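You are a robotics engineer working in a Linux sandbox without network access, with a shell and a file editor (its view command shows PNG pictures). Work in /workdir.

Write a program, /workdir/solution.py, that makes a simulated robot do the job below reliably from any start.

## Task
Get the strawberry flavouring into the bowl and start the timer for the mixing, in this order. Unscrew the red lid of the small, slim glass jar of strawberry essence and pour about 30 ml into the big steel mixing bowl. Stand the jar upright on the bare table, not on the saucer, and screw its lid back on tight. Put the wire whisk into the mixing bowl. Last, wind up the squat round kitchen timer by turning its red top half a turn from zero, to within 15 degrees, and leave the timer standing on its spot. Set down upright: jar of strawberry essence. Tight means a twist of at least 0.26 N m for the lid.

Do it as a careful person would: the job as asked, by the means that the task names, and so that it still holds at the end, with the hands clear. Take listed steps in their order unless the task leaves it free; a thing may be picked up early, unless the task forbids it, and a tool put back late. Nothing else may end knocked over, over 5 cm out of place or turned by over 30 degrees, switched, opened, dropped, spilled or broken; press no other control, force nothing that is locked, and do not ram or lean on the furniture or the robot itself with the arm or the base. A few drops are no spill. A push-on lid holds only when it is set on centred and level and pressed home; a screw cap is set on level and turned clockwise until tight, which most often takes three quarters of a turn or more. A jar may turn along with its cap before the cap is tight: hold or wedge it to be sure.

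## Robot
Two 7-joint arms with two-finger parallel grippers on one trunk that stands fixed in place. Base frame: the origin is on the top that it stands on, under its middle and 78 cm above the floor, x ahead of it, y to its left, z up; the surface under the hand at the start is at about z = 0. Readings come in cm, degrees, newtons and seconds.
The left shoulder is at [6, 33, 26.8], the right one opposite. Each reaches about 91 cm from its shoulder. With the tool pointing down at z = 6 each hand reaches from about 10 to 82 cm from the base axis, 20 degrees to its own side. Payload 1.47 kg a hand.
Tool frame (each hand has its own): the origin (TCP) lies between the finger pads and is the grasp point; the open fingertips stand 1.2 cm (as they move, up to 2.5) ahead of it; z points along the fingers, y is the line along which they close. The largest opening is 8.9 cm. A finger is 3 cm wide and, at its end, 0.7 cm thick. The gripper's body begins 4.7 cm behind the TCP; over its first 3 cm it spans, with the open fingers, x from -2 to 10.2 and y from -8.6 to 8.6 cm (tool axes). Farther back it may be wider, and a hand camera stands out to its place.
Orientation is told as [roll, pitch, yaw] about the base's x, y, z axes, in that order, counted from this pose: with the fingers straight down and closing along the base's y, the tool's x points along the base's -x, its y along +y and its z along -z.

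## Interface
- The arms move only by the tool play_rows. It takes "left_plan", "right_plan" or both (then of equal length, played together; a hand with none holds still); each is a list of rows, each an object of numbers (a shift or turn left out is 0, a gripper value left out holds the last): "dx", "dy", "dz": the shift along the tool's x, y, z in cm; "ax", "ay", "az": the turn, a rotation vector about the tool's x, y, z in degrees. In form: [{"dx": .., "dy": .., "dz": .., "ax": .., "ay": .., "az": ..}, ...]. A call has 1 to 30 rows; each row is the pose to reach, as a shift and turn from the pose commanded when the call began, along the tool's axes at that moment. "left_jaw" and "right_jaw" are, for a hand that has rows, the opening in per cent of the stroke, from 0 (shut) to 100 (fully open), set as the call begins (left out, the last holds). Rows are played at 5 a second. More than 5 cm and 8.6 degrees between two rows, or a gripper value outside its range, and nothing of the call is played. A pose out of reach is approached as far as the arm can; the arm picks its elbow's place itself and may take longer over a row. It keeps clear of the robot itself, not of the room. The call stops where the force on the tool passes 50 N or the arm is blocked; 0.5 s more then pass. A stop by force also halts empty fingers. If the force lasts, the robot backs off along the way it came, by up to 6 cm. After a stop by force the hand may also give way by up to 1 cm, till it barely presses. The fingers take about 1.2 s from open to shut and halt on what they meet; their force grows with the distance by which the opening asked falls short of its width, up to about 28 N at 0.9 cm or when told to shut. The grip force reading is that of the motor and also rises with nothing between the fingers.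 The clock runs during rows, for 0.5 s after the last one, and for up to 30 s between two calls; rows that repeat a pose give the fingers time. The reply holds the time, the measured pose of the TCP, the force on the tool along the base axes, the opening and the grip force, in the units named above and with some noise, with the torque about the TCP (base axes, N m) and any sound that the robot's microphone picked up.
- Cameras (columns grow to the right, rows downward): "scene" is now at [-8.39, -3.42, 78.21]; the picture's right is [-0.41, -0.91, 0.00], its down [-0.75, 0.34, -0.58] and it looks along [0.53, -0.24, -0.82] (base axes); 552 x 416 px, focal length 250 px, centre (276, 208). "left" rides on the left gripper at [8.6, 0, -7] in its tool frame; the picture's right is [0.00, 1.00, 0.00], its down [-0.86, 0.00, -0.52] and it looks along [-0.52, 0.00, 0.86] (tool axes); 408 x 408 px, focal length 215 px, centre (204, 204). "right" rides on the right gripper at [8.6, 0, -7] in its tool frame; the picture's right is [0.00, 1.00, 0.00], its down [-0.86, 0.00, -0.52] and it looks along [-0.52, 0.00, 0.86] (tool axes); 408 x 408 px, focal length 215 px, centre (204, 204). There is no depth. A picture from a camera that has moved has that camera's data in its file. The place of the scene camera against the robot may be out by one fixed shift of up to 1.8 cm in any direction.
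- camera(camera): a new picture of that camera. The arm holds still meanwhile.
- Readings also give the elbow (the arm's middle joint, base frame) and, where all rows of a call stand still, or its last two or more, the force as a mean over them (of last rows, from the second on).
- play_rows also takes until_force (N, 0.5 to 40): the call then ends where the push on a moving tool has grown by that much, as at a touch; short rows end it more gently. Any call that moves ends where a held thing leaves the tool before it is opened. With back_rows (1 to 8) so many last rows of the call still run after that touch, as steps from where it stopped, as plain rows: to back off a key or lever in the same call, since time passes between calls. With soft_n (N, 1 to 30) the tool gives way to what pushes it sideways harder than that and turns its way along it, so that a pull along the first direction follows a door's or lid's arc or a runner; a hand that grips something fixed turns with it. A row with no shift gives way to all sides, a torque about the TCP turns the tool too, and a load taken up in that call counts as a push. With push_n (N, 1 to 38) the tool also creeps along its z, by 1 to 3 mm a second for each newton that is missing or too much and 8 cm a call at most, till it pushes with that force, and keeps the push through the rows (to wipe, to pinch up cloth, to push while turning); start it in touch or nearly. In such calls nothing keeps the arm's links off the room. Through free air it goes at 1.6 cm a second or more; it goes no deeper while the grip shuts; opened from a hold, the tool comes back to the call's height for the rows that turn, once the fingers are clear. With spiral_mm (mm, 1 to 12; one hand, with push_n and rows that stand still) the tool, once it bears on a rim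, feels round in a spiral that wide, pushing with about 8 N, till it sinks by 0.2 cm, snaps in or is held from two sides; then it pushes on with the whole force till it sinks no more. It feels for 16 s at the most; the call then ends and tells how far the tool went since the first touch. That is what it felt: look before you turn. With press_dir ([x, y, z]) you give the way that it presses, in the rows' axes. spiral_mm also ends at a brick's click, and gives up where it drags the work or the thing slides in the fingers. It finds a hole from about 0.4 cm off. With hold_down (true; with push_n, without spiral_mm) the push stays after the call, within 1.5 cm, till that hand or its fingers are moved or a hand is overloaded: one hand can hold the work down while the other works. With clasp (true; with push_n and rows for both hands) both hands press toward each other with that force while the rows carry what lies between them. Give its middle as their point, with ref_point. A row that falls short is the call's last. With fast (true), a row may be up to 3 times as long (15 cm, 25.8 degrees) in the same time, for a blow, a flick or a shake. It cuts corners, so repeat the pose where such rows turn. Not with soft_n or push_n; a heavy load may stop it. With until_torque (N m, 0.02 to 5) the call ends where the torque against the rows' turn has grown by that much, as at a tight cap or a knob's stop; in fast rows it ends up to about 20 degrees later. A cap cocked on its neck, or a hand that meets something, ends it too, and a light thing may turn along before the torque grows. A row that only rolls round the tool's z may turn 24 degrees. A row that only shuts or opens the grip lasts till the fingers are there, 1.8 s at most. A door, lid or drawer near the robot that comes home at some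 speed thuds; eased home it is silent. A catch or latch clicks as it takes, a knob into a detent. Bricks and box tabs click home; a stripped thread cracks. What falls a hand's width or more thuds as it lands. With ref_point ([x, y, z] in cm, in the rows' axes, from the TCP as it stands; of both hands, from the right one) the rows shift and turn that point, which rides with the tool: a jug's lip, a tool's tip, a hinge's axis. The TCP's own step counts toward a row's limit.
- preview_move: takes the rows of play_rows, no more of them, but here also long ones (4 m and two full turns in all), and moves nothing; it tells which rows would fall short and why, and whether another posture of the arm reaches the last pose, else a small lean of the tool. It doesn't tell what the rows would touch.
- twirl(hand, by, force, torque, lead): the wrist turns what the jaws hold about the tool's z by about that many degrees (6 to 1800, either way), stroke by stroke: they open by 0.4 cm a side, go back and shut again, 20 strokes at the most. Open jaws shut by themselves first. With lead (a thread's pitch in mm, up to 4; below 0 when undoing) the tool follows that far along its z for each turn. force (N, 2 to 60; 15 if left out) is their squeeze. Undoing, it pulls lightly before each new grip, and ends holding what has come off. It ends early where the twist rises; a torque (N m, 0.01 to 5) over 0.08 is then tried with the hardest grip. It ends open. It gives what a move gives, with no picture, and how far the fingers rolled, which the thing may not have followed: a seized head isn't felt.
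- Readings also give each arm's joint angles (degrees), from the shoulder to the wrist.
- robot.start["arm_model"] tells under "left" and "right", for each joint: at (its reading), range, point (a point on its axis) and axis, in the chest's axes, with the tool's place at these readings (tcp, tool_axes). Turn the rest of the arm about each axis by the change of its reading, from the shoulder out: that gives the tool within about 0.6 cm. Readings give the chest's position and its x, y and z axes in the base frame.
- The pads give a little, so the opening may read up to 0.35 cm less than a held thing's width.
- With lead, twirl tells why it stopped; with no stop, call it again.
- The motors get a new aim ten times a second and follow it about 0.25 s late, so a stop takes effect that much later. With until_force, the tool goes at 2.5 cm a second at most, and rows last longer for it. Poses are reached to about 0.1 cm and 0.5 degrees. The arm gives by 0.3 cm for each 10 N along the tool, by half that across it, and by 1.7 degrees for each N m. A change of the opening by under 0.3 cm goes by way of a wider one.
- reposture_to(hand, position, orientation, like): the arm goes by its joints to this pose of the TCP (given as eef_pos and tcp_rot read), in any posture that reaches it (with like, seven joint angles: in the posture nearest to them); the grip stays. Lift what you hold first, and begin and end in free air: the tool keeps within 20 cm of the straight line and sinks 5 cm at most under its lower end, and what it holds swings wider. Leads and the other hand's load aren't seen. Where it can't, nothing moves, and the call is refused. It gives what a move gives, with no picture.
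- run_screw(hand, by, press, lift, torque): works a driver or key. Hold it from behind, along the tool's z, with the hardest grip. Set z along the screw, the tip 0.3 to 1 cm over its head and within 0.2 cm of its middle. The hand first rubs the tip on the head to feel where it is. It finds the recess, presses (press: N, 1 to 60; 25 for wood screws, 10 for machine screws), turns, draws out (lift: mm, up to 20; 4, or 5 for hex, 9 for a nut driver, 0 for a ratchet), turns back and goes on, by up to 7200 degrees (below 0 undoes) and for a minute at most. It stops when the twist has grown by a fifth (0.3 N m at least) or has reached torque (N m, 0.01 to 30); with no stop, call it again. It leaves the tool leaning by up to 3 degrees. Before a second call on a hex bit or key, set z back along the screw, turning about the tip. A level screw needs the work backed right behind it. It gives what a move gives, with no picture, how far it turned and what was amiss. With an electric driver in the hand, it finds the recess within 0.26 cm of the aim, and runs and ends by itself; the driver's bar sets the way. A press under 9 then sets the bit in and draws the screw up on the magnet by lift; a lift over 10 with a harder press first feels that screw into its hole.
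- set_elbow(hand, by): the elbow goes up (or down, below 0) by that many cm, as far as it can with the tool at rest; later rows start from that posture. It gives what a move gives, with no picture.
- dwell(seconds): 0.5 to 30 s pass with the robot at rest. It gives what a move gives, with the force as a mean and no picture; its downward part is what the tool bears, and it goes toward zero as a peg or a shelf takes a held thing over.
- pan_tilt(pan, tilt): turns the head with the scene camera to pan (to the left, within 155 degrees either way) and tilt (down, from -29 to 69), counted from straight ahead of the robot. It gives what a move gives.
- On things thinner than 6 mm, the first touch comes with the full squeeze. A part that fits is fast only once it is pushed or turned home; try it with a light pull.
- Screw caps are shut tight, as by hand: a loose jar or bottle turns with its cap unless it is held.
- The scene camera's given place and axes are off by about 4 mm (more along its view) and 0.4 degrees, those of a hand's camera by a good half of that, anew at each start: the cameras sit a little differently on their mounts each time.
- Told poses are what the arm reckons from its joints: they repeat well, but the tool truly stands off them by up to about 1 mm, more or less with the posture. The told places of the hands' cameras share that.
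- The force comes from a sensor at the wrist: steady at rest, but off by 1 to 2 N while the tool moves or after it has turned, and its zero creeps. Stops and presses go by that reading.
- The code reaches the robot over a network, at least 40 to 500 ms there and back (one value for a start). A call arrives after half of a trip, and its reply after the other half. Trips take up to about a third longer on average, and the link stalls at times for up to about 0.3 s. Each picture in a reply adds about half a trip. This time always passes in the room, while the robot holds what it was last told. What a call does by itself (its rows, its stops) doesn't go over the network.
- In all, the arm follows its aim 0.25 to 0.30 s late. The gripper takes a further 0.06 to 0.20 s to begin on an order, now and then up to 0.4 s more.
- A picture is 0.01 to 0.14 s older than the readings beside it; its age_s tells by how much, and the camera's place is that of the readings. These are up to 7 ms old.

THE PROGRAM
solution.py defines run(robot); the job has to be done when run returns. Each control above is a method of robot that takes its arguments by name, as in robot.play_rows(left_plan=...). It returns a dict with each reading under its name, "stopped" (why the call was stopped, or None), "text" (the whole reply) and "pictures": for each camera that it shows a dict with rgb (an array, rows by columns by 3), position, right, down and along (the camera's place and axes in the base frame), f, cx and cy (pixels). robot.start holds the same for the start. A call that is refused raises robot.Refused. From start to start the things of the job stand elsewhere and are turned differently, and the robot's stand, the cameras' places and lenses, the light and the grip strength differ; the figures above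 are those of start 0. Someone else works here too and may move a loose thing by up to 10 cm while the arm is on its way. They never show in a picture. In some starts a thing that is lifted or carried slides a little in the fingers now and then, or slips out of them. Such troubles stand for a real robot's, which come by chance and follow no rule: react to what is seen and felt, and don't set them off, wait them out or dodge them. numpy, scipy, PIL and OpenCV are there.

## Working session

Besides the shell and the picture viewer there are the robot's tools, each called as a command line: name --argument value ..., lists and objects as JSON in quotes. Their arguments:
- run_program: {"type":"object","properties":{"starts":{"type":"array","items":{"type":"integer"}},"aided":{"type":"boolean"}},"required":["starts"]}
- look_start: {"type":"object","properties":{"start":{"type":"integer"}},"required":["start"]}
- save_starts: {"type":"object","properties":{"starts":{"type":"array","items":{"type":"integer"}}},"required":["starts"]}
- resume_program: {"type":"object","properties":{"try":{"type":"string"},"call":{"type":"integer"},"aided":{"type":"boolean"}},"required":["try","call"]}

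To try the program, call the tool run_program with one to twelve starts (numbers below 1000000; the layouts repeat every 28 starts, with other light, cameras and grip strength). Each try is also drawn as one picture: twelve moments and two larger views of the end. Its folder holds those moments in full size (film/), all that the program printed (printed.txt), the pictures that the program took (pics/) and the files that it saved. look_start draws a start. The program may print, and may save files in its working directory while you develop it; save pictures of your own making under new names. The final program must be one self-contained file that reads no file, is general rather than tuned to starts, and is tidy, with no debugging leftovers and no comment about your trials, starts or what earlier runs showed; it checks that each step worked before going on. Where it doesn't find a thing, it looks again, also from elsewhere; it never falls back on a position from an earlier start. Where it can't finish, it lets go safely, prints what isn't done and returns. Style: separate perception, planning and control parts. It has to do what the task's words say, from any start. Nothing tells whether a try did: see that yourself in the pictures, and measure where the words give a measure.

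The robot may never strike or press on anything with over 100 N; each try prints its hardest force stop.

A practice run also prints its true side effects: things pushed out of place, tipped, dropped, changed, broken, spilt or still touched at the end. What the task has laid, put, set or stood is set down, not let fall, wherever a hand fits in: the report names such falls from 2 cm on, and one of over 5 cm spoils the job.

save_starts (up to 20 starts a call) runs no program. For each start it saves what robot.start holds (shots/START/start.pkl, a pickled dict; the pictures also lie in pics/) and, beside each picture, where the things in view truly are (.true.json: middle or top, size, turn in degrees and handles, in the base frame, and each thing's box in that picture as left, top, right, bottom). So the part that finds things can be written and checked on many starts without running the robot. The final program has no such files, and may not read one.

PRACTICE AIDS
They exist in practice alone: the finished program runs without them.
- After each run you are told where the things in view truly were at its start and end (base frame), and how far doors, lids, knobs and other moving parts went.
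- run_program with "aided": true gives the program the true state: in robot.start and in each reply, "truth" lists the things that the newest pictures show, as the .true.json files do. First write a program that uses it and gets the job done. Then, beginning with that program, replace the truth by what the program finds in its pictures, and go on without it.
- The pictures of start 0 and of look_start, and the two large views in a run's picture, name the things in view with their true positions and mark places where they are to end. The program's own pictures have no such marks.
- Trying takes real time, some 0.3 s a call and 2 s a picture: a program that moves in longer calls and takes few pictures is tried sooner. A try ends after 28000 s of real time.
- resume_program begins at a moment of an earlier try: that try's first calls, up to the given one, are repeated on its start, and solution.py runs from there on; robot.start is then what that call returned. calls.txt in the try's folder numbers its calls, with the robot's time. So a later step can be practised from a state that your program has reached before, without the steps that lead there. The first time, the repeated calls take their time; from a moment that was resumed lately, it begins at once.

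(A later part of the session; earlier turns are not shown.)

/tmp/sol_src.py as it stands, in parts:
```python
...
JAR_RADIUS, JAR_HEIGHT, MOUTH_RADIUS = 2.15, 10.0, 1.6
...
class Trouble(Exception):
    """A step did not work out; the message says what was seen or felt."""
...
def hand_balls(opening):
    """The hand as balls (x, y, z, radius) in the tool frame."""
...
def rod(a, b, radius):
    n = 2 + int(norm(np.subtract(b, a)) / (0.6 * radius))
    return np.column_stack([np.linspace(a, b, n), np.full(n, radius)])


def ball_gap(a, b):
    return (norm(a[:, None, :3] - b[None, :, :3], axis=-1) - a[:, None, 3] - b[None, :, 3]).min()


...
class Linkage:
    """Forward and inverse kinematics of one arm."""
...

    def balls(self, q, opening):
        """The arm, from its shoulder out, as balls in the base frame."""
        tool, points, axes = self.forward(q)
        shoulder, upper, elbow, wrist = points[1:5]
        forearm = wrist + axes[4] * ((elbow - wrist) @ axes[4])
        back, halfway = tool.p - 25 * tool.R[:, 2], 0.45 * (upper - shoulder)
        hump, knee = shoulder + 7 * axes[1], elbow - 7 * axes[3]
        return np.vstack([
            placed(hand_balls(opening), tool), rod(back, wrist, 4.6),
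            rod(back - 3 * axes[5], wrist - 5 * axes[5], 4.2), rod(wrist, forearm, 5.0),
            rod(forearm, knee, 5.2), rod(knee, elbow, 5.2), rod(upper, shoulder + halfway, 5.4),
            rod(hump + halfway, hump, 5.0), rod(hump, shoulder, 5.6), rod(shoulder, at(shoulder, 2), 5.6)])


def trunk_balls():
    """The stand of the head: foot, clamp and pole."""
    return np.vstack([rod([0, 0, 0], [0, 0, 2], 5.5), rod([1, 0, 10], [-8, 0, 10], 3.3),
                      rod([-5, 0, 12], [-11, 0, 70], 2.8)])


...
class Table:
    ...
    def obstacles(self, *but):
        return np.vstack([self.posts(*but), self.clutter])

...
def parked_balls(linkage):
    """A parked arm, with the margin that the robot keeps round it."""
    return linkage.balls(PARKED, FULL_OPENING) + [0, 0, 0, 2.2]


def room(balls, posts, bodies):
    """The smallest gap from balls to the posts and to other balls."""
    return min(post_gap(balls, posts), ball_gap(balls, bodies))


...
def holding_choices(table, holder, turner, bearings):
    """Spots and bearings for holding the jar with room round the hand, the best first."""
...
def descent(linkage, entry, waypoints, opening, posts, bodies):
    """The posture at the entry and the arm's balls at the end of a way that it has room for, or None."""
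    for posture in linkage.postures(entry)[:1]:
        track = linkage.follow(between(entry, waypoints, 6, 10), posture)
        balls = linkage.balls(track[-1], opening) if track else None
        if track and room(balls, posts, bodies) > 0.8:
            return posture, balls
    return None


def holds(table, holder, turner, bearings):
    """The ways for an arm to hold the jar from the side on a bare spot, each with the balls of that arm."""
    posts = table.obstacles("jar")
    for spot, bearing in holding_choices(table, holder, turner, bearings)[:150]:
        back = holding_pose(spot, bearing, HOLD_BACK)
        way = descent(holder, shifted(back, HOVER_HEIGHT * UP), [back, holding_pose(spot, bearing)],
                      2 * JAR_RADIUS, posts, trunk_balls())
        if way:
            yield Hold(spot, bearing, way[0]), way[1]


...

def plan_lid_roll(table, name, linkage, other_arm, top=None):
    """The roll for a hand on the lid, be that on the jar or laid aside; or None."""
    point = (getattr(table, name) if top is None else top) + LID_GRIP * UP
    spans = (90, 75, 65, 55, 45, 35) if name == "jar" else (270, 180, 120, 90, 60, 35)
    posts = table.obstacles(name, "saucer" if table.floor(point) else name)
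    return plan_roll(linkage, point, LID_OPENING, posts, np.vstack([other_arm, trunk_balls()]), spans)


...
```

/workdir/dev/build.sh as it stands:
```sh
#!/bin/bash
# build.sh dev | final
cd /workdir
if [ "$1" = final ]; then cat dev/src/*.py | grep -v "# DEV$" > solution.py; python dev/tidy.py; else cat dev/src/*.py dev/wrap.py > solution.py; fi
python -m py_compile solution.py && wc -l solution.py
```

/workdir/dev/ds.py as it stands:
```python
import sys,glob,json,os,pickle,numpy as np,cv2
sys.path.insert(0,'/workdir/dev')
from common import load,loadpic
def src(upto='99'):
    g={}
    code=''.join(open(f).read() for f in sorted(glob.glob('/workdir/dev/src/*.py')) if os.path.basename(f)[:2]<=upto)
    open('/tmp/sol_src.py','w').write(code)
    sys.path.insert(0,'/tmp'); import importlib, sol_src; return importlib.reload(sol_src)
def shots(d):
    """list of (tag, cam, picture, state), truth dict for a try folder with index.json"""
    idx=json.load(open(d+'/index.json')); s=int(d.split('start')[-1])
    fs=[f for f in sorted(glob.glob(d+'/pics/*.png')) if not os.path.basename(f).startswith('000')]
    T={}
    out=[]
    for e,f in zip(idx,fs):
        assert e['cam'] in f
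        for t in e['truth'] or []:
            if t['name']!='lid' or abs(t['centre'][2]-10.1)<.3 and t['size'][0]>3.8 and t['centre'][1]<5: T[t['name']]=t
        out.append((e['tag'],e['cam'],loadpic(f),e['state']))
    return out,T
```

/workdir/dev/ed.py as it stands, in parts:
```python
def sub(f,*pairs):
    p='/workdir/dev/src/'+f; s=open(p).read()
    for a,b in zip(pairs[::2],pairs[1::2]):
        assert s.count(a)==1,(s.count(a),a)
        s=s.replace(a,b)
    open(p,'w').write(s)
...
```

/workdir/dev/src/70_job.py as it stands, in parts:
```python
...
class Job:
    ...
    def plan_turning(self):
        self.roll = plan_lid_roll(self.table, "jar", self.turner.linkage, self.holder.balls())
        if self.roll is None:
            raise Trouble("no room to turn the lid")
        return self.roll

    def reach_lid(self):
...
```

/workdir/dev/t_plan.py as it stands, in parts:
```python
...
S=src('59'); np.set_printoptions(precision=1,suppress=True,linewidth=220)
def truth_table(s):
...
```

```bash
cd /workdir; grep -n -A40 '\. raise' runs/028_start152/log.txt | cut -c1-220
```

```text
70:  . raise right 12.00 (array([14., -1.,  0.]), -60)
71-45 89.8 repo  L [39.71,36.76,37.14] [-0.3,-0.1,179.2] w8.88 g0.1 F[0.8,0.8,0.2] M[-0.12,0.08,-0.02] q[76,-53,-46,115,-37,105,33]
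72-46 92.4 repo  R [28.86,-29.9,34.0] [0.0,-12.1,81.7] w8.88 g0.1 F[0.0,0.1,0.4] M[-0.04,0.0,-0.01] q[-6,-51,1,139,12,91,93]
73-47 98.6 play {'until_force': 15, 'right_jaw': 100.0} R [28.9,-29.95,20.94] [0.1,-12.1,82.4] w8.88 g0.0 F[0.0,-0.3,-0.3] M[0.05,-0.01,0.0] q[-7,-53,2,161,15,72,88]
74-48 pic right
75-  . lying [ 29.49 -30.01   3.  ] -98.00 0.55
76-  . lying fit [ 29.47 -30.11   3.  ] -100.00
77-49 101.4 play {'right_jaw': 72.07} R [29.44,-30.12,9.8] [0.0,-11.8,80.2] w6.4 g0.1 F[0.27,-0.11,-0.23] M[-0.06,0.01,0.0] q[-5,-39,4,174,20,45,84]
78-50 105.4 play {'until_force': 5} R [29.51,-30.16,3.73] [0.0,-11.8,80.2] w6.4 g0.1 F[-0.1,-0.2,0.1] M[0.03,-0.02,-0.01] q[2,-22,2,176,29,25,76]
79-  . lying grasp [ 0.03 -0.08 -0.05]
80-51 107.4 play {'right_jaw': 0.0} R [29.5,-30.16,3.73] [0.0,-11.7,80.2] w4.16 g27.2 F[-0.08,0.0,0.25] M[-0.01,0.06,0.01] q[2,-22,2,176,29,25,76]
81-52 109.4 play  R [29.51,-30.15,9.83] [0.0,-11.7,80.2] w4.16 g26.8 F[0.0,0.2,-2.0] M[-0.03,0.01,-0.01] q[-4,-39,3,174,19,45,85]
82-53 111.0 play  R [29.46,-30.09,21.04] [0.0,-11.7,80.2] w4.16 g27.7 F[0.2,0.1,-1.9] M[-0.03,0.02,0.0] q[-7,-52,3,161,15,71,90]
83-54 112.5 play  R [29.45,-30.09,34.01] [0.0,-11.7,80.2] w4.16 g27.5 F[0.0,-0.1,-1.9] M[0.01,0.01,-0.01] q[-7,-50,1,139,12,90,94]
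84-55 115.5 repo  R [13.6,-0.31,34.01] [0.1,77.9,120.1] w4.12 g26.6 F[0.1,0.0,-2.0] M[0.01,0.0,0.01] q[98,23,0,90,-34,139,148]
85-56 119.6 play {'until_force': 15} R [13.63,-0.38,26.18] [0.3,77.9,120.3] w4.12 g26.0 F[0.0,0.1,-1.8] M[0.02,0.02,-0.01] q[97,28,0,96,-29,130,155]
86-57 122.4 play  R [13.61,-0.36,11.17] [0.3,78.1,120.3] w4.12 g26.4 F[-0.06,-0.02,-2.22] M[0.02,0.02,0.02] q[96,42,0,98,-26,114,164]
87-58 128.9 play {'until_force': 3.0} R [13.61,-0.38,5.82] [0.2,78.1,120.2] w4.12 g26.6 F[-0.2,-0.4,0.3] M[0.02,0.0,0.04] q[96,50,0,96,-25,110,166]
88-    STOP stopped in row 29 (right hand): the force on the tool changed by as much as was asked; the commanded pose now lies on the row's line, as far along as 
89-  . stood [ 0.   -0.06  0.65]
90-59 130.4 play {'right_jaw': 81.08} R [13.61,-0.38,5.81] [0.2,78.1,120.2] w7.2 g0.1 F[-0.12,-0.06,0.04] M[0.0,-0.01,0.04] q[96,50,0,96,-25,110,166]
91-60 132.0 play  R [12.44,1.69,5.81] [0.2,78.1,120.2] w7.2 g0.0 F[-0.1,-0.2,0.0] M[0.02,-0.01,0.03] q[97,53,0,89,-24,113,165]
92-    TEXT ['right hand out of reach, approached as far as the arm can: row 4 (row 4: the arm would meet the other arm; short by 0.7 cm and 0.0 degrees)']
93-61 133.1 play  R [12.5,1.73,9.48] [0.1,78.0,120.2] w7.2 g0.0 F[-0.1,0.0,0.1] M[0.02,0.0,0.01] q[97,48,0,91,-25,116,164]
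94-    TEXT ['right hand out of reach, approached as far as the arm can: row 2 (row 2: the arm would meet the other arm; short by 2.2 cm and 0.0 degrees)']
95-  . TROUBLE the right hand did not get to its place (16.7 cm and 0 degrees short)
96-62 134.5 play {'right_jaw': 100.0} R [12.5,1.72,9.45] [0.2,78.1,120.2] w8.88 g0.0 F[-0.23,0.04,-0.17] M[0.0,-0.01,0.02] q[97,48,0,91,-25,116,164]
97-63 135.4 play  R [12.5,1.72,9.45] [0.2,78.1,120.2] w8.88 g0.1 F[-0.1,-0.1,-0.1] M[-0.01,-0.01,0.02] q[97,48,0,91,-25,116,164]
98-    TEXT ['right hand out of reach, approached as far as the arm can: row 1 (row 1: the arm would meet the other arm; short by 2.9 cm and 0.0 degrees)']
99-64 136.4 play  R [12.5,1.72,9.45] [0.2,78.1,120.2] w8.88 g0.1 F[-0.1,0.1,0.1] M[0.02,0.0,0.0] q[97,48,0,91,-25,116,164]
100-    TEXT ['right hand out of reach, approached as far as the arm can: row 1 (row 1: the arm would meet the other arm; short by 2.9 cm and 0.0 degrees)']
101-65 137.3 play {'left_jaw': 100.0} L [39.7,36.74,37.19] [-0.4,-0.1,179.2] w8.88 g0.0 F[0.77,0.61,0.12] M[-0.08,0.09,-0.02] q[76,-53,-46,115,-37,105,33]
```

```bash
cd /workdir/dev; export OMP_NUM_THREADS=1; cat > t152.py <<'E'
from t_plan import *
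st,tb,bottle=truth_table(152%28)
L={h:S.Linkage(st,h) for h in S.HANDS}
pk=S.parked_balls(L['left'])
for q in ([98,23,0,90,-34,139,148],[97,28,0,96,-29,130,155],[96,50,0,96,-25,110,166],[97,53,0,89,-24,113,165],[97,48,0,91,-25,116,164]):
    b=L['right'].balls(np.array(q,float),7.2)
    d=S.norm(b[:,None,:3]-pk[None,:,:3],axis=-1)-b[:,None,3]-pk[None,:,3]; i,j=np.unravel_index(d.argmin(),d.shape)
    print(q,'%.1f'%d.min(),b[i],pk[j],'trunk %.1f'%S.ball_gap(b,S.trunk_balls()))
st,tb,bottle=truth_table(150%28)
a=L['left'].balls(np.array([34.6,36.6,-1.2,123.9,42.7,92.8,-167.]),4.2); b=L['right'].balls(np.array([73.8,-12.9,0.1,133.7,0.,59.2,15.]),5.2)
d=S.norm(b[:,None,:3]-a[None,:,:3],axis=-1)-b[:,None,3]-a[None,:,3]; i,j=np.unravel_index(d.argmin(),d.shape); print(d.min(),i,j,len(a),len(S.hand_balls(4)),b[i],a[j])
E
python t152.py
```

```text
[98, 23, 0, 90, -34, 139, 148] 5.6 [ 1.6 20.8 39.2  4.6] [ 6.  33.  26.8  7.8] trunk 2.6
[97, 28, 0, 96, -29, 130, 155] 0.4 [ 4.2 21.9 31.9  4.2] [ 6.  33.  26.8  7.8] trunk 2.8
[96, 50, 0, 96, -25, 110, 166] -0.7 [ 4.  21.9 11.1  4.2] [ 6.  33.  11.3  7.8] trunk 0.3
[97, 53, 0, 89, -24, 113, 165] -2.7 [ 2.9 24.2 11.6  4.2] [ 6.  33.  11.3  7.8] trunk -0.0
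[97, 48, 0, 91, -25, 116, 164] -2.6 [ 3.  24.1 15.5  4.2] [ 6.  33.  14.4  7.8] trunk -0.2
0.6483350523359226 28 54 84 28 [17.   5.  46.   4.6] [20.  15.  47.1  5.2]
```

```bash
cd /workdir/dev; export OMP_NUM_THREADS=1; cp -r src src_028; cat > e29.py <<'E'
from ed import *
sub('20_body.py','''    def balls(self, q, opening):
        """The arm, from its shoulder out, as balls in the base frame."""''','''    def balls(self, q, opening, play=0.0):
        """The arm, from its shoulder out, as balls in the base frame, with some play for the elbow's place."""''')
sub('20_body.py','''rod(wrist, forearm, 5.0),
            rod(forearm, knee, 5.2), rod(knee, elbow, 5.2), rod(upper, shoulder + halfway, 5.4),''','''rod(wrist, forearm, 5.0 + play),
            rod(forearm, knee, 5.2 + play), rod(knee, elbow, 5.2 + play), rod(upper, shoulder + halfway, 5.4),''')
sub('50_plan.py','''        balls = linkage.balls(track[-1], opening) if track else None
        if track and room(balls, posts, bodies) > 0.8:
            return posture, balls
''','''        if track and all(room(linkage.balls(q, opening), posts, bodies) > 0.8 for q in track):
            return posture, linkage.balls(track[-1], opening, play=1.2)
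''')
sub('50_plan.py','''    posts = table.obstacles("jar")
    for spot, bearing in holding_choices(''','''    posts, bodies = table.obstacles("jar"), np.vstack([parked_balls(turner), trunk_balls()])
    for spot, bearing in holding_choices(''')
sub('50_plan.py','''                      2 * JAR_RADIUS, posts, trunk_balls())''','''                      2 * JAR_RADIUS, posts, bodies)''')
sub('50_plan.py','''def plan_lid_roll(table, name, linkage, other_arm, top=None):''','''def plan_lid_roll(table, name, linkage, other_arm, top=None, need=1.0):''')
sub('50_plan.py','''np.vstack([other_arm, trunk_balls()]), spans)''','''np.vstack([other_arm, trunk_balls()]), spans, need)''')
sub('70_job.py','''        self.roll = plan_lid_roll(self.table, "jar", self.turner.linkage, self.holder.balls())
        if self.roll is None:
            raise Trouble("no room to turn the lid")
        return self.roll
''','''        for need in (1.0, 0.5, 0.0):
            self.roll = plan_lid_roll(self.table, "jar", self.turner.linkage, self.holder.balls(), need=need)
            if self.roll:
                return self.roll
        raise Trouble("no room to turn the lid")
''')
E
python e29.py; cp /tmp/sol_src.py /tmp/old_src.py; (python t_plan.py 0 1 2 3 4 5 6 7 8 9 10 11 12 13 > /tmp/pa.txt 2>&1 &) ; sleep 3; timeout 570 python t_plan.py 14 15 16 17 18 19 20 21 22 23 24 25 26 27 > /tmp/pb.txt 2>&1; cat /tmp/pa.txt /tmp/pb.txt | sed 's/jar.*mover//' | tr -s ' ' | cut -c1-230
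```

```text
0 r S [27.5 -4. ] -160 room 3.3 carry 3.2 park 25.2 roll 55 lid saucer span 270 back 1.6 wgap 27.4 pour -70 bottle 12.1 w 17.8 whisk ('r', 75, -6) 30 1.67 timer ('l', 95) 2.42 [1. 1. 1. 0.]
1 r S [23. -4.] -150 room 3.8 carry 3.2 park 22.9 roll 55 lid saucer span 270 back 1.6 wgap 25.1 pour -70 bottle 17.0 w 17.8 whisk ('r', 55, 0) 20 3.51 timer ('l', 95) 3.24 [1. 1. 0. 0.]
2 r S [14. 0.5] -160 room 2.7 carry 7.1 park 23.1 roll 75 lid saucer span 270 back 0.9 wgap 25.3 pour -70 bottle 17.7 w 18.1 whisk ('r', 65, 20) 29 3.09 timer ('r', 185) 3.95 [0. 1. 1. 0.]
3 r S [32. -2.5] -160 room 3.9 carry 3.2 park 29.3 roll 55 lid saucer span 270 back 1.8 wgap 31.5 pour -80 bottle 11.2 w 18.8 whisk ('r', 55, -11) 17 4.05 timer ('l', 185) 3.83 [1. 1. 1. 0.]
4 r S [27.5 -7. ] -160 room 4.7 carry 3.2 park 23.0 roll 55 lid saucer span 270 back 1.5 wgap 25.2 pour -80 bottle 9.7 w 19.0 whisk ('r', 65, 13) 21 2.90 timer ('l', 185) 2.08 [3. 1. 1. 0.]
5 r S [23. -2.5] -160 room 3.8 carry 3.2 park 23.9 roll 65 lid saucer span 270 back 1.2 wgap 26.1 pour -70 bottle 16.7 w 17.8 whisk ('r', 65, 42) 24 3.77 timer ('r', 65) 2.47 [1. 1. 1. 1.]
6 r S [32. -2.5] -160 room 4.0 carry 3.2 park 29.3 roll 55 lid saucer span 270 back 1.6 wgap 31.5 pour -75 bottle 8.2 w 19.7 whisk ('r', 47, -10) 19 4.61 timer ('l', 185) 3.87 [1. 1. 1. 0.]
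7 r S [27.5 -8.5] -160 room 4.3 carry 3.2 park 21.9 roll 45 lid saucer span 270 back 1.8 wgap 24.1 pour -85 bottle 7.2 w 18.7 whisk ('r', 65, 7) 18 2.72 timer ('l', 95) 2.75 [1. 1. 1. 0.]
8 r S [ 35. -11.5] -120 room 1.8 carry 3.2 park 25.6 roll 45 lid saucer span 120 back 1.5 wgap 27.8 pour -70 bottle 13.2 w 17.8 whisk ('r', 75, -9) 24 1.76 timer ('l', 185) 3.04 [3. 1. 1. 0.]
9 r S [24.5 -7. ] -160 room 3.5 carry 3.2 park 21.0 roll 55 lid saucer span 270 back 1.7 wgap 23.2 pour -70 bottle 13.2 w 17.8 whisk ('r', 75, -8) 30 1.74 timer ('l', 50) 2.23 [1. 1. 1. 1.]
10 r S [14. 0.5] -160 room 3.1 carry 3.2 park 23.1 roll 75 lid saucer span 270 back 0.7 wgap 25.3 pour -70 bottle 18.1 w 17.8 whisk ('r', 65, 19) 28 3.08 timer ('r', 185) 3.66 [0. 1. 1. 0.]
11 r S [ 35. -14.5] -110 room 3.0 carry 3.2 park 23.4 roll 55 lid saucer span 120 back 1.7 wgap 25.6 pour -85 bottle 9.4 w 19.2 whisk ('r', 75, 12) 24 1.87 timer ('r', 185) 8.30 [0. 1. 1. 0.]
12 r S [29. 2.] -170 room 1.3 carry 7.1 park 30.7 roll 65 lid saucer span 270 back 1.7 wgap 32.8 pour -70 bottle 7.8 w 18.1 whisk ('r', 75, -12) 21 1.85 timer ('l', 185) 2.18 [3. 1. 1. 0.]
13 r S [ 45.5 -11.5] -120 room 2.7 carry 3.2 park 29.6 roll 45 lid saucer span 180 back 1.8 wgap 36.1 pour -80 bottle 13.0 w 19.8 whisk ('r', 55, 11) 18 3.82 timer ('r', 185) 9.59 [3. 1. 1. 0.]
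14 r S [14. -7.] -150 room 2.9 carry 3.2 park 16.1 roll 65 lid saucer span 270 back 1.1 wgap 18.3 pour -70 bottle 17.8 w 11.9 whisk ('r', 75, 17) 35 2.02 timer ('r', 95) 3.18 [0. 1. 1. 0.]
15 r S [32. -8.5] -150 room 1.7 carry 3.2 park 25.6 roll 35 lid saucer span 270 back 1.6 wgap 27.8 pour -70 bottle 9.9 w 17.8 whisk ('r', 75, -12) 27 1.85 timer ('l', 95) 2.90 [5. 1. 1. 0.]
16 r S [17. -4.] -170 room 4.0 carry 3.2 park 19.7 roll 75 lid saucer span 270 back 0.9 wgap 21.9 pour -70 bottle 15.7 w 15.5 whisk ('r', 75, 42) 35 2.75 timer ('r', 65) 2.43 [0. 1. 1. 1.]
17 r S [ 38. -16.] -110 room 3.1 carry 3.2 park 25.1 roll 55 lid saucer span 120 back 1.8 wgap 27.3 pour -80 bottle 6.0 w 18.8 whisk ('r', 65, -10) 20 2.80 timer ('r', 185) 4.88 [0. 1. 1. 0.]
18 r S [17. -1.] -160 room 3.6 carry 3.2 park 22.6 roll 75 lid saucer span 270 back 0.8 wgap 24.8 pour -70 bottle 18.3 w 18.1 whisk ('r', 65, 17) 24 3.02 timer ('r', 185) 3.00 [0. 1. 1. 0.]
19 r S [24.5 -7. ] -170 room 4.2 carry 3.2 park 20.8 roll 65 lid saucer span 270 back 1.8 wgap 23.0 pour -80 bottle 8.8 w 17.3 whisk ('r', 75, 11) 22 1.83 timer ('l', 35) 0.37 [1. 1. 1. 1.]
20 r S [17. -4.] -170 room 3.5 carry 3.2 park 19.7 roll 75 lid [ 30. -27.] span 120 back 0.8 wgap 21.9 pour -70 bottle 8.0 w 16.2 whisk ('r', 55, 22) 10 19.56 timer ('l', 185) 9.87 [1. 3. 0. 0.]
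21 r S [45.5 -8.5] -110 room 2.9 carry 3.2 park 32.1 roll 55 lid saucer span 120 back 1.7 wgap 33.0 pour -75 bottle 10.3 w 20.1 whisk ('r', 47, -7) 17 7.63 timer ('l', 185) 7.89 [1. 1. 0. 0.]
22 r S [30.5 -4. ] -160 room 3.7 carry 3.2 park 27.2 roll 55 lid saucer span 270 back 1.5 wgap 29.4 pour -70 bottle 13.3 w 17.8 whisk ('r', 65, -8) 24 2.73 timer ('l', 185) 4.01 [1. 1. 1. 0.]
23 r S [23. -4.] -150 room 3.8 carry 3.2 park 22.9 roll 55 lid saucer span 270 back 1.6 wgap 25.1 pour -70 bottle 16.2 w 17.8 whisk ('r', 55, -4) 20 3.61 timer ('r', 185) 3.33 [1. 1. 0. 0.]
24 r S [23. -5.5] -160 room 4.4 carry 3.2 park 21.3 roll 55 lid saucer span 270 back 1.8 wgap 23.5 pour -80 bottle 8.4 w 17.7 whisk ('r', 75, 38) 22 2.88 timer ('r', 65) 3.58 [1. 1. 1. 1.]
25 r S [24.5 -1. ] -150 room 3.7 carry 3.2 park 26.2 roll 55 lid saucer span 270 back 1.7 wgap 28.4 pour -70 bottle 13.1 w 17.8 whisk ('r', 65, -2) 18 2.75 timer ('l', 95) 2.48 [1. 1. 0. 0.]
26 r S [14. -4.] -160 room 3.9 carry 3.2 park 18.8 roll 75 lid saucer span 270 back 0.5 wgap 21.0 pour -75 bottle 14.6 w 14.5 whisk ('r', 65, 17) 23 3.00 timer ('r', 185) 2.67 [0. 1. 1. 0.]
27 r S [33.5 -7. ] -150 room 3.6 carry 3.2 park 27.7 roll 35 lid saucer span 270 back 1.6 wgap 29.9 pour -80 bottle 11.6 w 19.0 whisk ('r', 65, -10) 21 2.79 timer ('r', 185) 3.09 [3. 1. 1. 0.]
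```

```bash
cd /workdir; dev/build.sh dev; cat dev/src/00_head.py dev/src/05_things.py
```

```text
1846 solution.py
"""Pours strawberry essence into the mixing bowl, shuts its jar, puts the whisk into the bowl and winds the timer.

The parts, from top to bottom:
  models      the sizes of the things, geometry, and the robot's body
  perception  finds the things in the pictures and keeps track of them (View, Table)
  planning    chooses hands, spots and postures with room to move (plan_...)
  control     moves the arms (Arm, Rig) and does the steps, each with its check and its way to try again (Job)

Lengths are in cm, angles in degrees, forces in N and twists in N m, all in the base frame unless said otherwise.
"""

import contextlib
import copy
import math
from collections import namedtuple
from functools import partial

import cv2
import numpy as np
from numpy.linalg import norm
from scipy import ndimage, optimize
from scipy.spatial.transform import Rotation

# ---------------------------------------------------------------- models: the things

JAR_RADIUS, JAR_HEIGHT, MOUTH_RADIUS = 2.15, 10.0, 1.6
LID_RADIUS, LID_HEIGHT, CAPPED_HEIGHT = 1.95, 1.8, 10.4
LID_RINGS = ((0.0, 1.75), (-0.2, 1.95), (-1.8, 1.95))     # (height from the top, radius)
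THREAD_PITCH, LOOSE_LID = 0.3, 0.25                       # a loose lid sits this much higher than a tight one
SAUCER_RADIUS, SAUCER_FLOOR, SAUCER_RIM = 7.5, 0.6, 2.0
BOWL_RADIUS, BOWL_HEIGHT, BOWL_FLOOR = 12.9, 12.5, 0.7
TIMER_RADIUS, TIMER_HEIGHT = 3.1, 5.9
TIMER_RINGS = ((0.0, 2.0), (-0.4, 2.75), (-1.0, 3.1))
WHISK_HANDLE, HANDLE_RADIUS, HANDLE_HEIGHT = 11.2, 1.1, 1.4
WHISK_TIP, HEAD_RADIUS = 22.4, 2.75                       # the tip is counted from the handle's middle
WHISK_PITCH = 4.5                                         # lying on the table, its head is the higher end
CLUTTER_HEIGHT = 6.0
```

run_program --starts '[150,152,158,160,161,162,163,164,165,166,167,168]'

```text
start 150: the program ran to its end; ended at 441 s after 200 calls; force stops 0; side effects: none; picture: runs/029_start150/film.png
truly, at the start (base frame, cm): jar of strawberry essence middle [35.0, -22.5, 5.6], turned -90.0 degrees; steel mixing bowl middle [59.0, -14.5, 6.3], turned -90.0 degrees; work table top [37.0, 25.0, 0.0], turned -90.0 degrees; whisk middle [60.0, 12.7, 2.7], turned 0.0 degrees; dial middle [35.6, -2.8, 4.8], turned to 0.0 degrees (shut 0.0, open 355.0); lid middle [35.0, -22.5, 10.1], turned -90.0 degrees; saucer middle [35.0, -22.5, 1.0], turned -90.0 degrees; rose middle [44.8, -36.2, 4.0], turned -90.0 degrees; leafy cutting middle [44.9, -39.3, 4.3], turned -90.0 degrees; kitchen timer middle [35.6, -2.8, 1.7], turned 11.0 degrees; small glass middle [45.0, -37.0, 2.3], turned -90.0 degrees; lid middle [75.5, 18.5, 26.8], turned -90.0 degrees
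truly, at the end (base frame, cm): jar of strawberry essence middle [13.9, 3.5, 5.0], turned -95.0 degrees; steel mixing bowl middle [59.0, -14.5, 6.3], turned -90.0 degrees; work table top [37.0, 25.0, 0.0], turned -90.0 degrees; whisk middle [53.9, -16.3, 9.8], turned 19.0 degrees; dial middle [35.5, -2.7, 4.8], turned to 182.7 degrees (shut 0.0, open 355.0); kitchen timer middle [35.5, -2.7, 1.7], turned 12.0 degrees; lid middle [13.9, 3.5, 9.5], turned -134.0 degrees; sieve middle [41.6, 26.0, 2.7], turned -146.0 degrees; glass plate middle [46.2, 27.8, 1.1], turned -90.0 degrees; saucer middle [35.0, -22.5, 1.0], turned -90.0 degrees; spoon middle [45.0, 52.0, 0.9], turned 6.0 degrees; lid middle [75.5, 18.5, 26.8], turned -90.0 degrees; measuring cup middle [26.9, 64.2, 2.9], turned 106.0 degrees; lid middle [74.0, 38.5, 9.5], turned -85.0 degrees; teaspoon middle [48.0, 59.0, 0.7], turned -6.0 degrees; pastry brush middle [65.0, 42.5, 0.6], turned -90.0 degrees
truly, parts that move: dial turns from 0 (shut) to 355 (open) degrees: 0 at the start, 0 to 183.2 on the way, 182.7 at the end

start 152: the program ran to its end; ended at 551 s after 248 calls; force stops 0; side effects: none; picture: runs/029_start152/film.png
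truly, at the start (base frame, cm): jar of strawberry essence middle [30.0, -27.4, 5.6], turned -90.0 degrees; steel mixing bowl middle [54.1, -21.6, 6.3], turned -87.0 degrees; work table top [32.0, 20.0, 0.0], turned -90.0 degrees; whisk middle [55.0, 7.8, 2.7], turned 0.0 degrees; dial middle [24.3, -9.4, 4.8], turned to 0.0 degrees (shut 0.0, open 355.0); lid middle [30.0, -27.4, 10.1], turned -90.0 degrees; rose middle [39.8, -41.2, 4.0], turned -90.0 degrees; leafy cutting middle [39.9, -44.3, 4.3], turned -90.0 degrees; lid middle [70.5, 13.6, 26.8], turned -90.0 degrees; saucer middle [30.0, -27.4, 1.0], turned -90.0 degrees; small glass middle [40.0, -42.0, 2.3], turned -90.0 degrees; kitchen timer middle [24.3, -9.4, 1.7], turned 53.0 degrees
truly, at the end (base frame, cm): jar of strawberry essence middle [29.0, 0.6, 5.0], turned -95.0 degrees; steel mixing bowl middle [54.1, -21.6, 6.3], turned -87.0 degrees; whisk middle [48.9, -22.7, 9.7], turned 12.0 degrees; dial middle [24.5, -9.4, 4.8], turned to 179.4 degrees (shut 0.0, open 355.0); lid middle [29.0, 0.6, 9.5], turned -107.0 degrees; rose middle [39.8, -41.2, 4.0], turned -90.0 degrees; kitchen timer middle [24.5, -9.4, 1.7], turned 51.0 degrees; leafy cutting middle [39.9, -44.3, 4.3], turned -90.0 degrees; small glass middle [40.0, -42.0, 2.3], turned -90.0 degrees; saucer middle [30.0, -27.4, 1.0], turned -90.0 degrees
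truly, parts that move: dial turns from 0 (shut) to 355 (open) degrees: 0 at the start, 0 to 180.5 on the way, 179.4 at the end

start 158: the program ran to its end; ended at 395 s after 200 calls; force stops 0; side effects: none; picture: runs/029_start158/film.png
truly, at the start (base frame, cm): jar of strawberry essence middle [35.0, -23.7, 5.6], turned -90.0 degrees; steel mixing bowl middle [58.9, -16.6, 6.3], turned -85.0 degrees; work table top [37.0, 25.0, 0.0], turned -90.0 degrees; whisk middle [60.0, 11.5, 2.7], turned 0.0 degrees; dial middle [37.9, -5.2, 4.8], turned to 0.0 degrees (shut 0.0, open 355.0); lid middle [35.0, -23.7, 10.1], turned -90.0 degrees; rose middle [44.8, -36.2, 4.0], turned -90.0 degrees; saucer middle [35.0, -23.7, 1.0], turned -90.0 degrees; leafy cutting middle [44.9, -39.3, 4.3], turned -90.0 degrees; lid middle [75.5, 17.3, 26.8], turned -90.0 degrees; small glass middle [45.0, -37.0, 2.3], turned -90.0 degrees; kitchen timer middle [37.9, -5.2, 1.7], turned -54.0 degrees
truly, at the end (base frame, cm): jar of strawberry essence middle [17.1, -1.0, 5.0], turned -89.0 degrees; steel mixing bowl middle [58.9, -16.6, 6.3], turned -85.0 degrees; work table top [37.0, 25.0, 0.0], turned -90.0 degrees; whisk middle [53.9, -18.5, 9.7], turned 17.0 degrees; dial middle [37.7, -5.3, 4.8], turned to 182.8 degrees (shut 0.0, open 355.0); lid middle [17.1, -1.0, 9.5], turned -145.0 degrees; kitchen timer middle [37.7, -5.3, 1.7], turned -53.0 degrees; sieve middle [41.6, 24.8, 2.7], turned -146.0 degrees; saucer middle [35.0, -23.7, 1.0], turned -90.0 degrees; glass plate middle [46.2, 26.6, 1.1], turned -90.0 degrees; spoon middle [45.0, 50.8, 0.9], turned 6.0 degrees; lid middle [75.5, 17.3, 26.8], turned -90.0 degrees; egg middle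 [27.5, 57.9, 3.1], turned -87.0 degrees; rose middle [44.8, -36.2, 4.0], turned -90.0 degrees; measuring cup middle [26.9, 63.0, 2.9], turned 106.0 degrees; teaspoon middle [48.0, 57.8, 0.7], turned -6.0 degrees
truly, parts that move: dial turns from 0 (shut) to 355 (open) degrees: 0 at the start, 0 to 183.3 on the way, 182.8 at the end

start 160: the program ran to its end; ended at 491 s after 205 calls; force stops 0; side effects: none; picture: runs/029_start160/film.png
truly, at the start (base frame, cm): jar of strawberry essence middle [35.0, -14.8, 5.6], turned -90.0 degrees; steel mixing bowl middle [70.8, -7.1, 6.3], turned -83.0 degrees; work table top [37.0, 25.0, 0.0], turned -90.0 degrees; whisk middle [60.0, 20.4, 2.7], turned 0.0 degrees; dial middle [42.7, 10.9, 4.8], turned to 0.0 degrees (shut 0.0, open 355.0); lid middle [35.0, -14.8, 10.1], turned -90.0 degrees; saucer middle [35.0, -14.8, 1.0], turned -90.0 degrees; rose middle [44.8, -36.2, 4.0], turned -90.0 degrees; leafy cutting middle [44.9, -39.3, 4.3], turned -90.0 degrees; small glass middle [45.0, -37.0, 2.3], turned -90.0 degrees; kitchen timer middle [42.7, 10.9, 1.7], turned -178.0 degrees; lid middle [75.5, 26.2, 26.8], turned -90.0 degrees
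truly, at the end (base frame, cm): jar of strawberry essence middle [20.2, 0.5, 5.0], turned -90.0 degrees; steel mixing bowl middle [70.8, -7.1, 6.3], turned -83.0 degrees; work table top [37.0, 25.0, 0.0], turned -90.0 degrees; whisk middle [65.8, -8.9, 9.7], turned 19.0 degrees; dial middle [42.6, 10.8, 4.8], turned to 178.3 degrees (shut 0.0, open 355.0); rose middle [44.8, -36.2, 4.0], turned -90.0 degrees; leafy cutting middle [44.9, -39.3, 4.3], turned -90.0 degrees; kitchen timer middle [42.6, 10.8, 1.7], turned 178.0 degrees; lid middle [20.2, 0.5, 9.5], turned 81.0 degrees; small glass middle [45.0, -37.0, 2.3], turned -90.0 degrees; sieve middle [41.7, 33.8, 2.7], turned -146.0 degrees; glass plate middle [46.2, 35.6, 1.1], turned -90.0 degrees; sunflower oil bottle middle [75.5, 26.2, 13.7], turned -90.0 degrees; saucer middle [35.0, -14.8, 1.0], turned -90.0 degrees; dish of oil middle [72.0, 13.2, 2.3], turned -90.0 degrees
truly, parts that move: dial turns from 0 (shut) to 355 (open) degrees: 0 at the start, 0 to 179.1 on the way, 178.3 at the end

start 161: the program ran to its end; ended at 483 s after 209 calls; force stops 0; side effects: none; picture: runs/029_start161/film.png
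truly, at the start (base frame, cm): jar of strawberry essence middle [35.0, -15.6, 5.6], turned -90.0 degrees; steel mixing bowl middle [69.3, -12.0, 6.3], turned 29.0 degrees; work table top [37.0, 25.0, 0.0], turned -90.0 degrees; whisk middle [60.0, 19.6, 2.7], turned 0.0 degrees; dial middle [26.4, 2.4, 4.8], turned to 0.0 degrees (shut 0.0, open 355.0); lid middle [35.0, -15.6, 10.1], turned -90.0 degrees; saucer middle [35.0, -15.6, 1.0], turned -90.0 degrees; rose middle [44.8, -36.2, 4.0], turned -90.0 degrees; leafy cutting middle [44.9, -39.3, 4.3], turned -90.0 degrees; kitchen timer middle [26.4, 2.4, 1.7], turned -49.0 degrees; small glass middle [45.0, -37.0, 2.3], turned -90.0 degrees; lid middle [75.5, 25.4, 26.8], turned -90.0 degrees; sieve middle [41.7, 32.9, 2.7], turned -146.0 degrees
truly, at the end (base frame, cm): jar of strawberry essence middle [45.4, -8.6, 5.0], turned -93.0 degrees; steel mixing bowl middle [69.3, -12.0, 6.3], turned 29.0 degrees; work table top [37.0, 25.0, 0.0], turned -90.0 degrees; whisk middle [64.1, -11.2, 9.8], turned -9.0 degrees; dial middle [26.3, 2.1, 4.8], turned to 177.4 degrees (shut 0.0, open 355.0); rose middle [44.8, -36.2, 4.0], turned -90.0 degrees; leafy cutting middle [44.9, -39.3, 4.3], turned -90.0 degrees; kitchen timer middle [26.3, 2.1, 1.7], turned -53.0 degrees; lid middle [45.4, -8.6, 9.5], turned -81.0 degrees; small glass middle [45.0, -37.0, 2.3], turned -90.0 degrees; saucer middle [35.0, -15.6, 1.0], turned -90.0 degrees
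truly, parts that move: dial turns from 0 (shut) to 355 (open) degrees: 0 at the start, 0 to 178.2 on the way, 177.4 at the end

start 162: the program ran to its end; ended at 406 s after 210 calls; force stops 0; side effects: none; picture: runs/029_start162/film.png
truly, at the start (base frame, cm): jar of strawberry essence middle [35.0, -24.6, 5.6], turned -90.0 degrees; steel mixing bowl middle [59.0, -16.6, 6.3], turned -90.0 degrees; work table top [37.0, 25.0, 0.0], turned -90.0 degrees; whisk middle [60.0, 10.6, 2.7], turned 0.0 degrees; dial middle [18.7, -13.0, 4.8], turned to 0.0 degrees (shut 0.0, open 355.0); lid middle [35.0, -24.6, 10.1], turned -90.0 degrees; lid middle [75.5, 16.4, 26.8], turned -90.0 degrees; rose middle [44.8, -36.2, 4.0], turned -90.0 degrees; sieve middle [41.6, 24.0, 2.7], turned -146.0 degrees; saucer middle [35.0, -24.6, 1.0], turned -90.0 degrees; leafy cutting middle [44.9, -39.3, 4.3], turned -90.0 degrees; glass plate middle [46.2, 25.8, 1.1], turned -90.0 degrees; kitchen timer middle [18.7, -13.0, 1.7], turned -163.0 degrees; small glass middle [45.0, -37.0, 2.3], turned -90.0 degrees
truly, at the end (base frame, cm): jar of strawberry essence middle [30.5, -4.1, 5.0], turned -89.0 degrees; steel mixing bowl middle [59.0, -16.6, 6.3], turned -90.0 degrees; work table top [37.0, 25.0, 0.0], turned -90.0 degrees; whisk middle [53.7, -15.2, 9.8], turned -7.0 degrees; dial middle [18.8, -13.1, 4.8], turned to 181.3 degrees (shut 0.0, open 355.0); lid middle [30.5, -4.1, 9.5], turned -162.0 degrees; rose middle [44.8, -36.2, 4.0], turned -90.0 degrees; kitchen timer middle [18.8, -13.1, 1.7], turned -163.0 degrees; leafy cutting middle [44.9, -39.3, 4.3], turned -90.0 degrees; small glass middle [45.0, -37.0, 2.3], turned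 -90.0 degrees; saucer middle [35.0, -24.6, 1.0], turned -90.0 degrees
truly, parts that move: dial turns from 0 (shut) to 355 (open) degrees: 0 at the start, 0 to 182.2 on the way, 181.3 at the end

start 163: the program ran to its end; ended at 475 s after 211 calls; force stops 0; side effects: none; picture: runs/029_start163/film.png
truly, at the start (base frame, cm): jar of strawberry essence middle [30.0, -18.0, 5.6], turned -90.0 degrees; steel mixing bowl middle [56.3, -13.3, 6.3], turned -7.0 degrees; work table top [37.0, 25.0, 0.0], turned -90.0 degrees; whisk middle [54.9, 17.2, 2.7], turned 0.0 degrees; dial middle [10.6, 11.0, 4.8], turned to 0.0 degrees (shut 0.0, open 355.0); lid middle [30.0, -18.0, 10.1], turned -90.0 degrees; saucer middle [30.0, -18.0, 1.0], turned -90.0 degrees; rose middle [44.8, -36.2, 4.0], turned -90.0 degrees; leafy cutting middle [44.9, -39.3, 4.3], turned -90.0 degrees; lid middle [70.5, 23.0, 26.8], turned -90.0 degrees; small glass middle [45.0, -37.0, 2.3], turned -90.0 degrees
truly, at the end (base frame, cm): jar of strawberry essence middle [23.0, -4.0, 5.0], turned -85.0 degrees; steel mixing bowl middle [56.3, -13.3, 6.3], turned -7.0 degrees; whisk middle [50.9, -12.6, 9.7], turned -4.0 degrees; dial middle [10.8, 10.9, 4.8], turned to 178.3 degrees (shut 0.0, open 355.0); lid middle [23.0, -4.0, 9.5], turned -147.0 degrees; kitchen timer middle [10.8, 10.9, 1.7], turned -8.0 degrees; sieve middle [36.6, 30.6, 2.7], turned -146.0 degrees; spoon middle [40.0, 56.5, 0.9], turned 6.0 degrees
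truly, parts that move: dial turns from 0 (shut) to 355 (open) degrees: 0 at the start, 0 to 178.9 on the way, 178.3 at the end

start 164: the program ran to its end; ended at 486 s after 222 calls; force stops 0; side effects: whisk was dropped, not set down; whisk was let fall 21 cm into its place; picture: runs/029_start164/film.png
truly, at the start (base frame, cm): jar of strawberry essence middle [26.1, -23.0, 5.6], turned -90.0 degrees; steel mixing bowl middle [61.2, -20.6, 6.3], turned -90.0 degrees; work table top [32.0, 20.0, 0.0], turned -90.0 degrees; whisk middle [51.1, 12.2, 2.7], turned 0.0 degrees; dial middle [41.2, -12.2, 4.8], turned to 0.0 degrees (shut 0.0, open 355.0); lid middle [26.1, -23.0, 10.1], turned -90.0 degrees; lid middle [66.6, 18.0, 26.8], turned -90.0 degrees; rose middle [39.8, -41.2, 4.0], turned -90.0 degrees; leafy cutting middle [39.9, -44.3, 4.3], turned -90.0 degrees; small glass middle [40.0, -42.0, 2.3], turned -90.0 degrees; saucer middle [26.1, -23.0, 1.0], turned -90.0 degrees; kitchen timer middle [41.2, -12.2, 1.7], turned 159.0 degrees; sunflower oil bottle middle [66.6, 18.0, 13.7], turned -90.0 degrees; sieve middle [32.8, 25.6, 2.7], turned -146.0 degrees; glass plate middle [37.4, 27.4, 1.1], turned -90.0 degrees; dish of oil middle [63.1, 5.0, 2.3], turned -90.0 degrees
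truly, at the end (base frame, cm): jar of strawberry essence middle [22.9, -5.6, 5.0], turned -88.0 degrees; steel mixing bowl middle [61.2, -20.6, 6.3], turned -90.0 degrees; work table top [32.0, 20.0, 0.0], turned -90.0 degrees; whisk middle [47.6, -19.4, 1.4], turned 60.0 degrees; dial middle [41.1, -12.2, 4.8], turned to 1.0 degrees (shut 0.0, open 355.0); rose middle [39.8, -41.2, 4.0], turned -90.0 degrees; leafy cutting middle [39.9, -44.3, 4.3], turned -90.0 degrees; lid middle [66.6, 18.0, 26.8], turned -90.0 degrees; small glass middle [40.0, -42.0, 2.3], turned -90.0 degrees; sieve middle [32.8, 25.6, 2.7], turned -146.0 degrees; lid middle [65.1, 38.0, 9.5], turned -85.0 degrees; glass plate middle [37.4, 27.4, 1.1], turned -90.0 degrees; spoon middle [36.1, 51.5, 0.9], turned 6.0 degrees; lid middle [67.6, 30.0, 9.5], turned -100.0 degrees; pastry brush middle [56.1, 42.0, 0.6], turned -90.0 degrees; saucer middle [26.1, -23.0, 1.0], turned -90.0 degrees
truly, parts that move: dial turns from 0 (shut) to 355 (open) degrees: 0 at the start, 0 to 2.1 on the way, 1 at the end
Stopped: neither hand can take the whisk to the bowl. Not done: put the whisk into the bowl; wind the timer.

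start 165: the program ran to its end; ended at 465 s after 220 calls; force stops 0; side effects: none; picture: runs/029_start165/film.png
truly, at the start (base frame, cm): jar of strawberry essence middle [28.2, -18.0, 5.6], turned -90.0 degrees; steel mixing bowl middle [56.2, -11.4, 6.3], turned 176.0 degrees; work table top [27.0, 25.0, 0.0], turned -90.0 degrees; whisk middle [53.2, 17.2, 2.7], turned 0.0 degrees; dial middle [11.2, -6.0, 4.8], turned to 0.0 degrees (shut 0.0, open 355.0); lid middle [28.2, -18.0, 10.1], turned -90.0 degrees; lid middle [68.7, 23.0, 26.8], turned -90.0 degrees; rose middle [34.8, -36.2, 4.0], turned -90.0 degrees; saucer middle [28.2, -18.0, 1.0], turned -90.0 degrees; leafy cutting middle [34.9, -39.3, 4.3], turned -90.0 degrees; small glass middle [35.0, -37.0, 2.3], turned -90.0 degrees
truly, at the end (base frame, cm): jar of strawberry essence middle [24.5, -1.0, 5.0], turned -88.0 degrees; steel mixing bowl middle [56.3, -11.4, 6.3], turned 176.0 degrees; work table top [27.0, 25.0, 0.0], turned -90.0 degrees; whisk middle [51.2, -10.8, 9.9], turned -5.0 degrees; dial middle [11.1, -6.0, 4.8], turned to 178.5 degrees (shut 0.0, open 355.0); lid middle [24.5, -1.0, 9.5], turned -92.0 degrees; rose middle [34.8, -36.2, 4.0], turned -90.0 degrees; leafy cutting middle [34.9, -39.3, 4.3], turned -90.0 degrees; kitchen timer middle [11.1, -6.0, 1.7], turned 24.0 degrees; small glass middle [35.0, -37.0, 2.3], turned -90.0 degrees; saucer middle [28.2, -18.0, 1.0], turned -90.0 degrees
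truly, parts that move: dial turns from 0 (shut) to 355 (open) degrees: 0 at the start, 0 to 180.9 on the way, 178.5 at the end

start 166: the program ran to its end; ended at 451 s after 207 calls; force stops 0; side effects: none; picture: runs/029_start166/film.png
truly, at the start (base frame, cm): jar of strawberry essence middle [35.0, -23.2, 5.6], turned -90.0 degrees; steel mixing bowl middle [61.2, -16.3, 6.3], turned 172.0 degrees; work table top [37.0, 25.0, 0.0], turned -90.0 degrees; whisk middle [60.0, 12.1, 2.7], turned 0.0 degrees; dial middle [32.2, -10.1, 4.8], turned to 0.0 degrees (shut 0.0, open 355.0); lid middle [35.0, -23.2, 10.1], turned -90.0 degrees; rose middle [44.8, -36.2, 4.0], turned -90.0 degrees; saucer middle [35.0, -23.2, 1.0], turned -90.0 degrees; kitchen timer middle [32.2, -10.1, 1.7], turned -110.0 degrees; lid middle [75.5, 17.8, 26.8], turned -90.0 degrees; leafy cutting middle [44.9, -39.3, 4.3], turned -90.0 degrees; small glass middle [45.0, -37.0, 2.3], turned -90.0 degrees
truly, at the end (base frame, cm): jar of strawberry essence middle [14.2, -5.5, 5.0], turned -90.0 degrees; steel mixing bowl middle [61.2, -16.3, 6.3], turned 172.0 degrees; whisk middle [56.2, -18.1, 9.8], turned 15.0 degrees; dial middle [32.1, -10.1, 4.8], turned to 181.4 degrees (shut 0.0, open 355.0); lid middle [14.2, -5.5, 9.5], turned -108.0 degrees; kitchen timer middle [32.1, -10.1, 1.7], turned -110.0 degrees; saucer middle [35.0, -23.2, 1.0], turned -90.0 degrees; sieve middle [41.6, 25.4, 2.7], turned -146.0 degrees; glass plate middle [46.2, 27.2, 1.1], turned -90.0 degrees; spoon middle [45.0, 51.3, 0.9], turned 6.0 degrees; rose middle [44.8, -36.2, 4.0], turned -90.0 degrees; lid middle [75.5, 17.8, 26.8], turned -90.0 degrees; egg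 middle [27.5, 58.4, 3.1], turned -87.0 degrees; leafy cutting middle [44.9, -39.3, 4.3], turned -90.0 degrees; measuring cup middle [26.9, 63.5, 2.9], turned 106.0 degrees; teaspoon middle [48.0, 58.3, 0.7], turned -6.0 degrees
truly, parts that move: dial turns from 0 (shut) to 355 (open) degrees: 0 at the start, 0 to 182 on the way, 181.4 at the end

start 167: the program ran to its end; ended at 419 s after 196 calls; force stops 0; side effects: none; picture: runs/029_start167/film.png
truly, at the start (base frame, cm): jar of strawberry essence middle [35.0, -23.0, 5.6], turned -90.0 degrees; steel mixing bowl middle [62.9, -17.5, 6.3], turned -87.0 degrees; work table top [37.0, 25.0, 0.0], turned -90.0 degrees; whisk middle [60.0, 12.3, 2.7], turned 0.0 degrees; dial middle [22.8, 0.8, 4.8], turned to 0.0 degrees (shut 0.0, open 355.0); lid middle [35.0, -23.0, 10.1], turned -90.0 degrees; sieve middle [41.6, 25.6, 2.7], turned -146.0 degrees; kitchen timer middle [22.8, 0.8, 1.7], turned 109.0 degrees; rose middle [44.8, -36.2, 4.0], turned -90.0 degrees; saucer middle [35.0, -23.0, 1.0], turned -90.0 degrees; glass plate middle [46.2, 27.4, 1.1], turned -90.0 degrees; leafy cutting middle [44.9, -39.3, 4.3], turned -90.0 degrees; small glass middle [45.0, -37.0, 2.3], turned -90.0 degrees
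truly, at the end (base frame, cm): jar of strawberry essence middle [33.6, -6.9, 5.0], turned -99.0 degrees; steel mixing bowl middle [63.0, -17.5, 6.3], turned -87.0 degrees; work table top [37.0, 25.0, 0.0], turned -90.0 degrees; whisk middle [57.9, -19.2, 9.8], turned 15.0 degrees; dial middle [22.7, 0.9, 4.8], turned to 183.7 degrees (shut 0.0, open 355.0); lid middle [33.6, -6.9, 9.5], turned 7.0 degrees; kitchen timer middle [22.7, 0.9, 1.7], turned 111.0 degrees; sieve middle [41.6, 25.6, 2.7], turned -146.0 degrees; glass plate middle [46.2, 27.4, 1.1], turned -90.0 degrees; spoon middle [45.0, 51.5, 0.9], turned 6.0 degrees; egg middle [27.5, 58.6, 3.1], turned -87.0 degrees; saucer middle [35.0, -23.0, 1.0], turned -90.0 degrees; measuring cup middle [26.9, 63.7, 2.9], turned 106.0 degrees; teaspoon middle [48.0, 58.5, 0.7], turned -6.0 degrees; lid middle [74.0, 38.0, 9.5], turned -85.0 degrees; pastry brush middle [65.0, 42.0, 0.6], turned -90.0 degrees
truly, parts that move: dial turns from 0 (shut) to 355 (open) degrees: 0 at the start, 0 to 184.2 on the way, 183.7 at the end

start 168: the program ran to its end; ended at 423 s after 211 calls; force stops 0; side effects: none; picture: runs/029_start168/film.png
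truly, at the start (base frame, cm): jar of strawberry essence middle [30.0, -24.1, 5.6], turned -90.0 degrees; steel mixing bowl middle [54.0, -16.1, 6.3], turned -90.0 degrees; work table top [32.0, 25.0, 0.0], turned -90.0 degrees; whisk middle [55.0, 11.1, 2.7], turned 0.0 degrees; dial middle [13.1, -4.0, 4.8], turned to 0.0 degrees (shut 0.0, open 355.0); lid middle [30.0, -24.1, 10.1], turned -90.0 degrees; lid middle [70.5, 16.9, 26.8], turned -90.0 degrees; rose middle [39.8, -36.2, 4.0], turned -90.0 degrees; leafy cutting middle [39.9, -39.3, 4.3], turned -90.0 degrees; sieve middle [36.6, 24.5, 2.7], turned -146.0 degrees; small glass middle [40.0, -37.0, 2.3], turned -90.0 degrees; glass plate middle [41.2, 26.3, 1.1], turned -90.0 degrees; saucer middle [30.0, -24.1, 1.0], turned -90.0 degrees; sunflower oil bottle middle [70.5, 16.9, 13.7], turned -90.0 degrees
truly, at the end (base frame, cm): jar of strawberry essence middle [26.2, 0.6, 5.0], turned -91.0 degrees; steel mixing bowl middle [54.1, -16.1, 6.3], turned -90.0 degrees; work table top [32.0, 25.0, 0.0], turned -90.0 degrees; whisk middle [48.9, -14.5, 9.9], turned -5.0 degrees; dial middle [13.1, -3.9, 4.8], turned to 179.1 degrees (shut 0.0, open 355.0); lid middle [26.2, 0.6, 9.5], turned -134.0 degrees; rose middle [39.8, -36.2, 4.0], turned -90.0 degrees; leafy cutting middle [39.9, -39.3, 4.3], turned -90.0 degrees; kitchen timer middle [13.1, -3.9, 1.7], turned 94.0 degrees; small glass middle [40.0, -37.0, 2.3], turned -90.0 degrees; saucer middle [30.0, -24.1, 1.0], turned -90.0 degrees
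truly, parts that move: dial turns from 0 (shut) to 355 (open) degrees: 0 at the start, 0 to 181 on the way, 179.1 at the end
```

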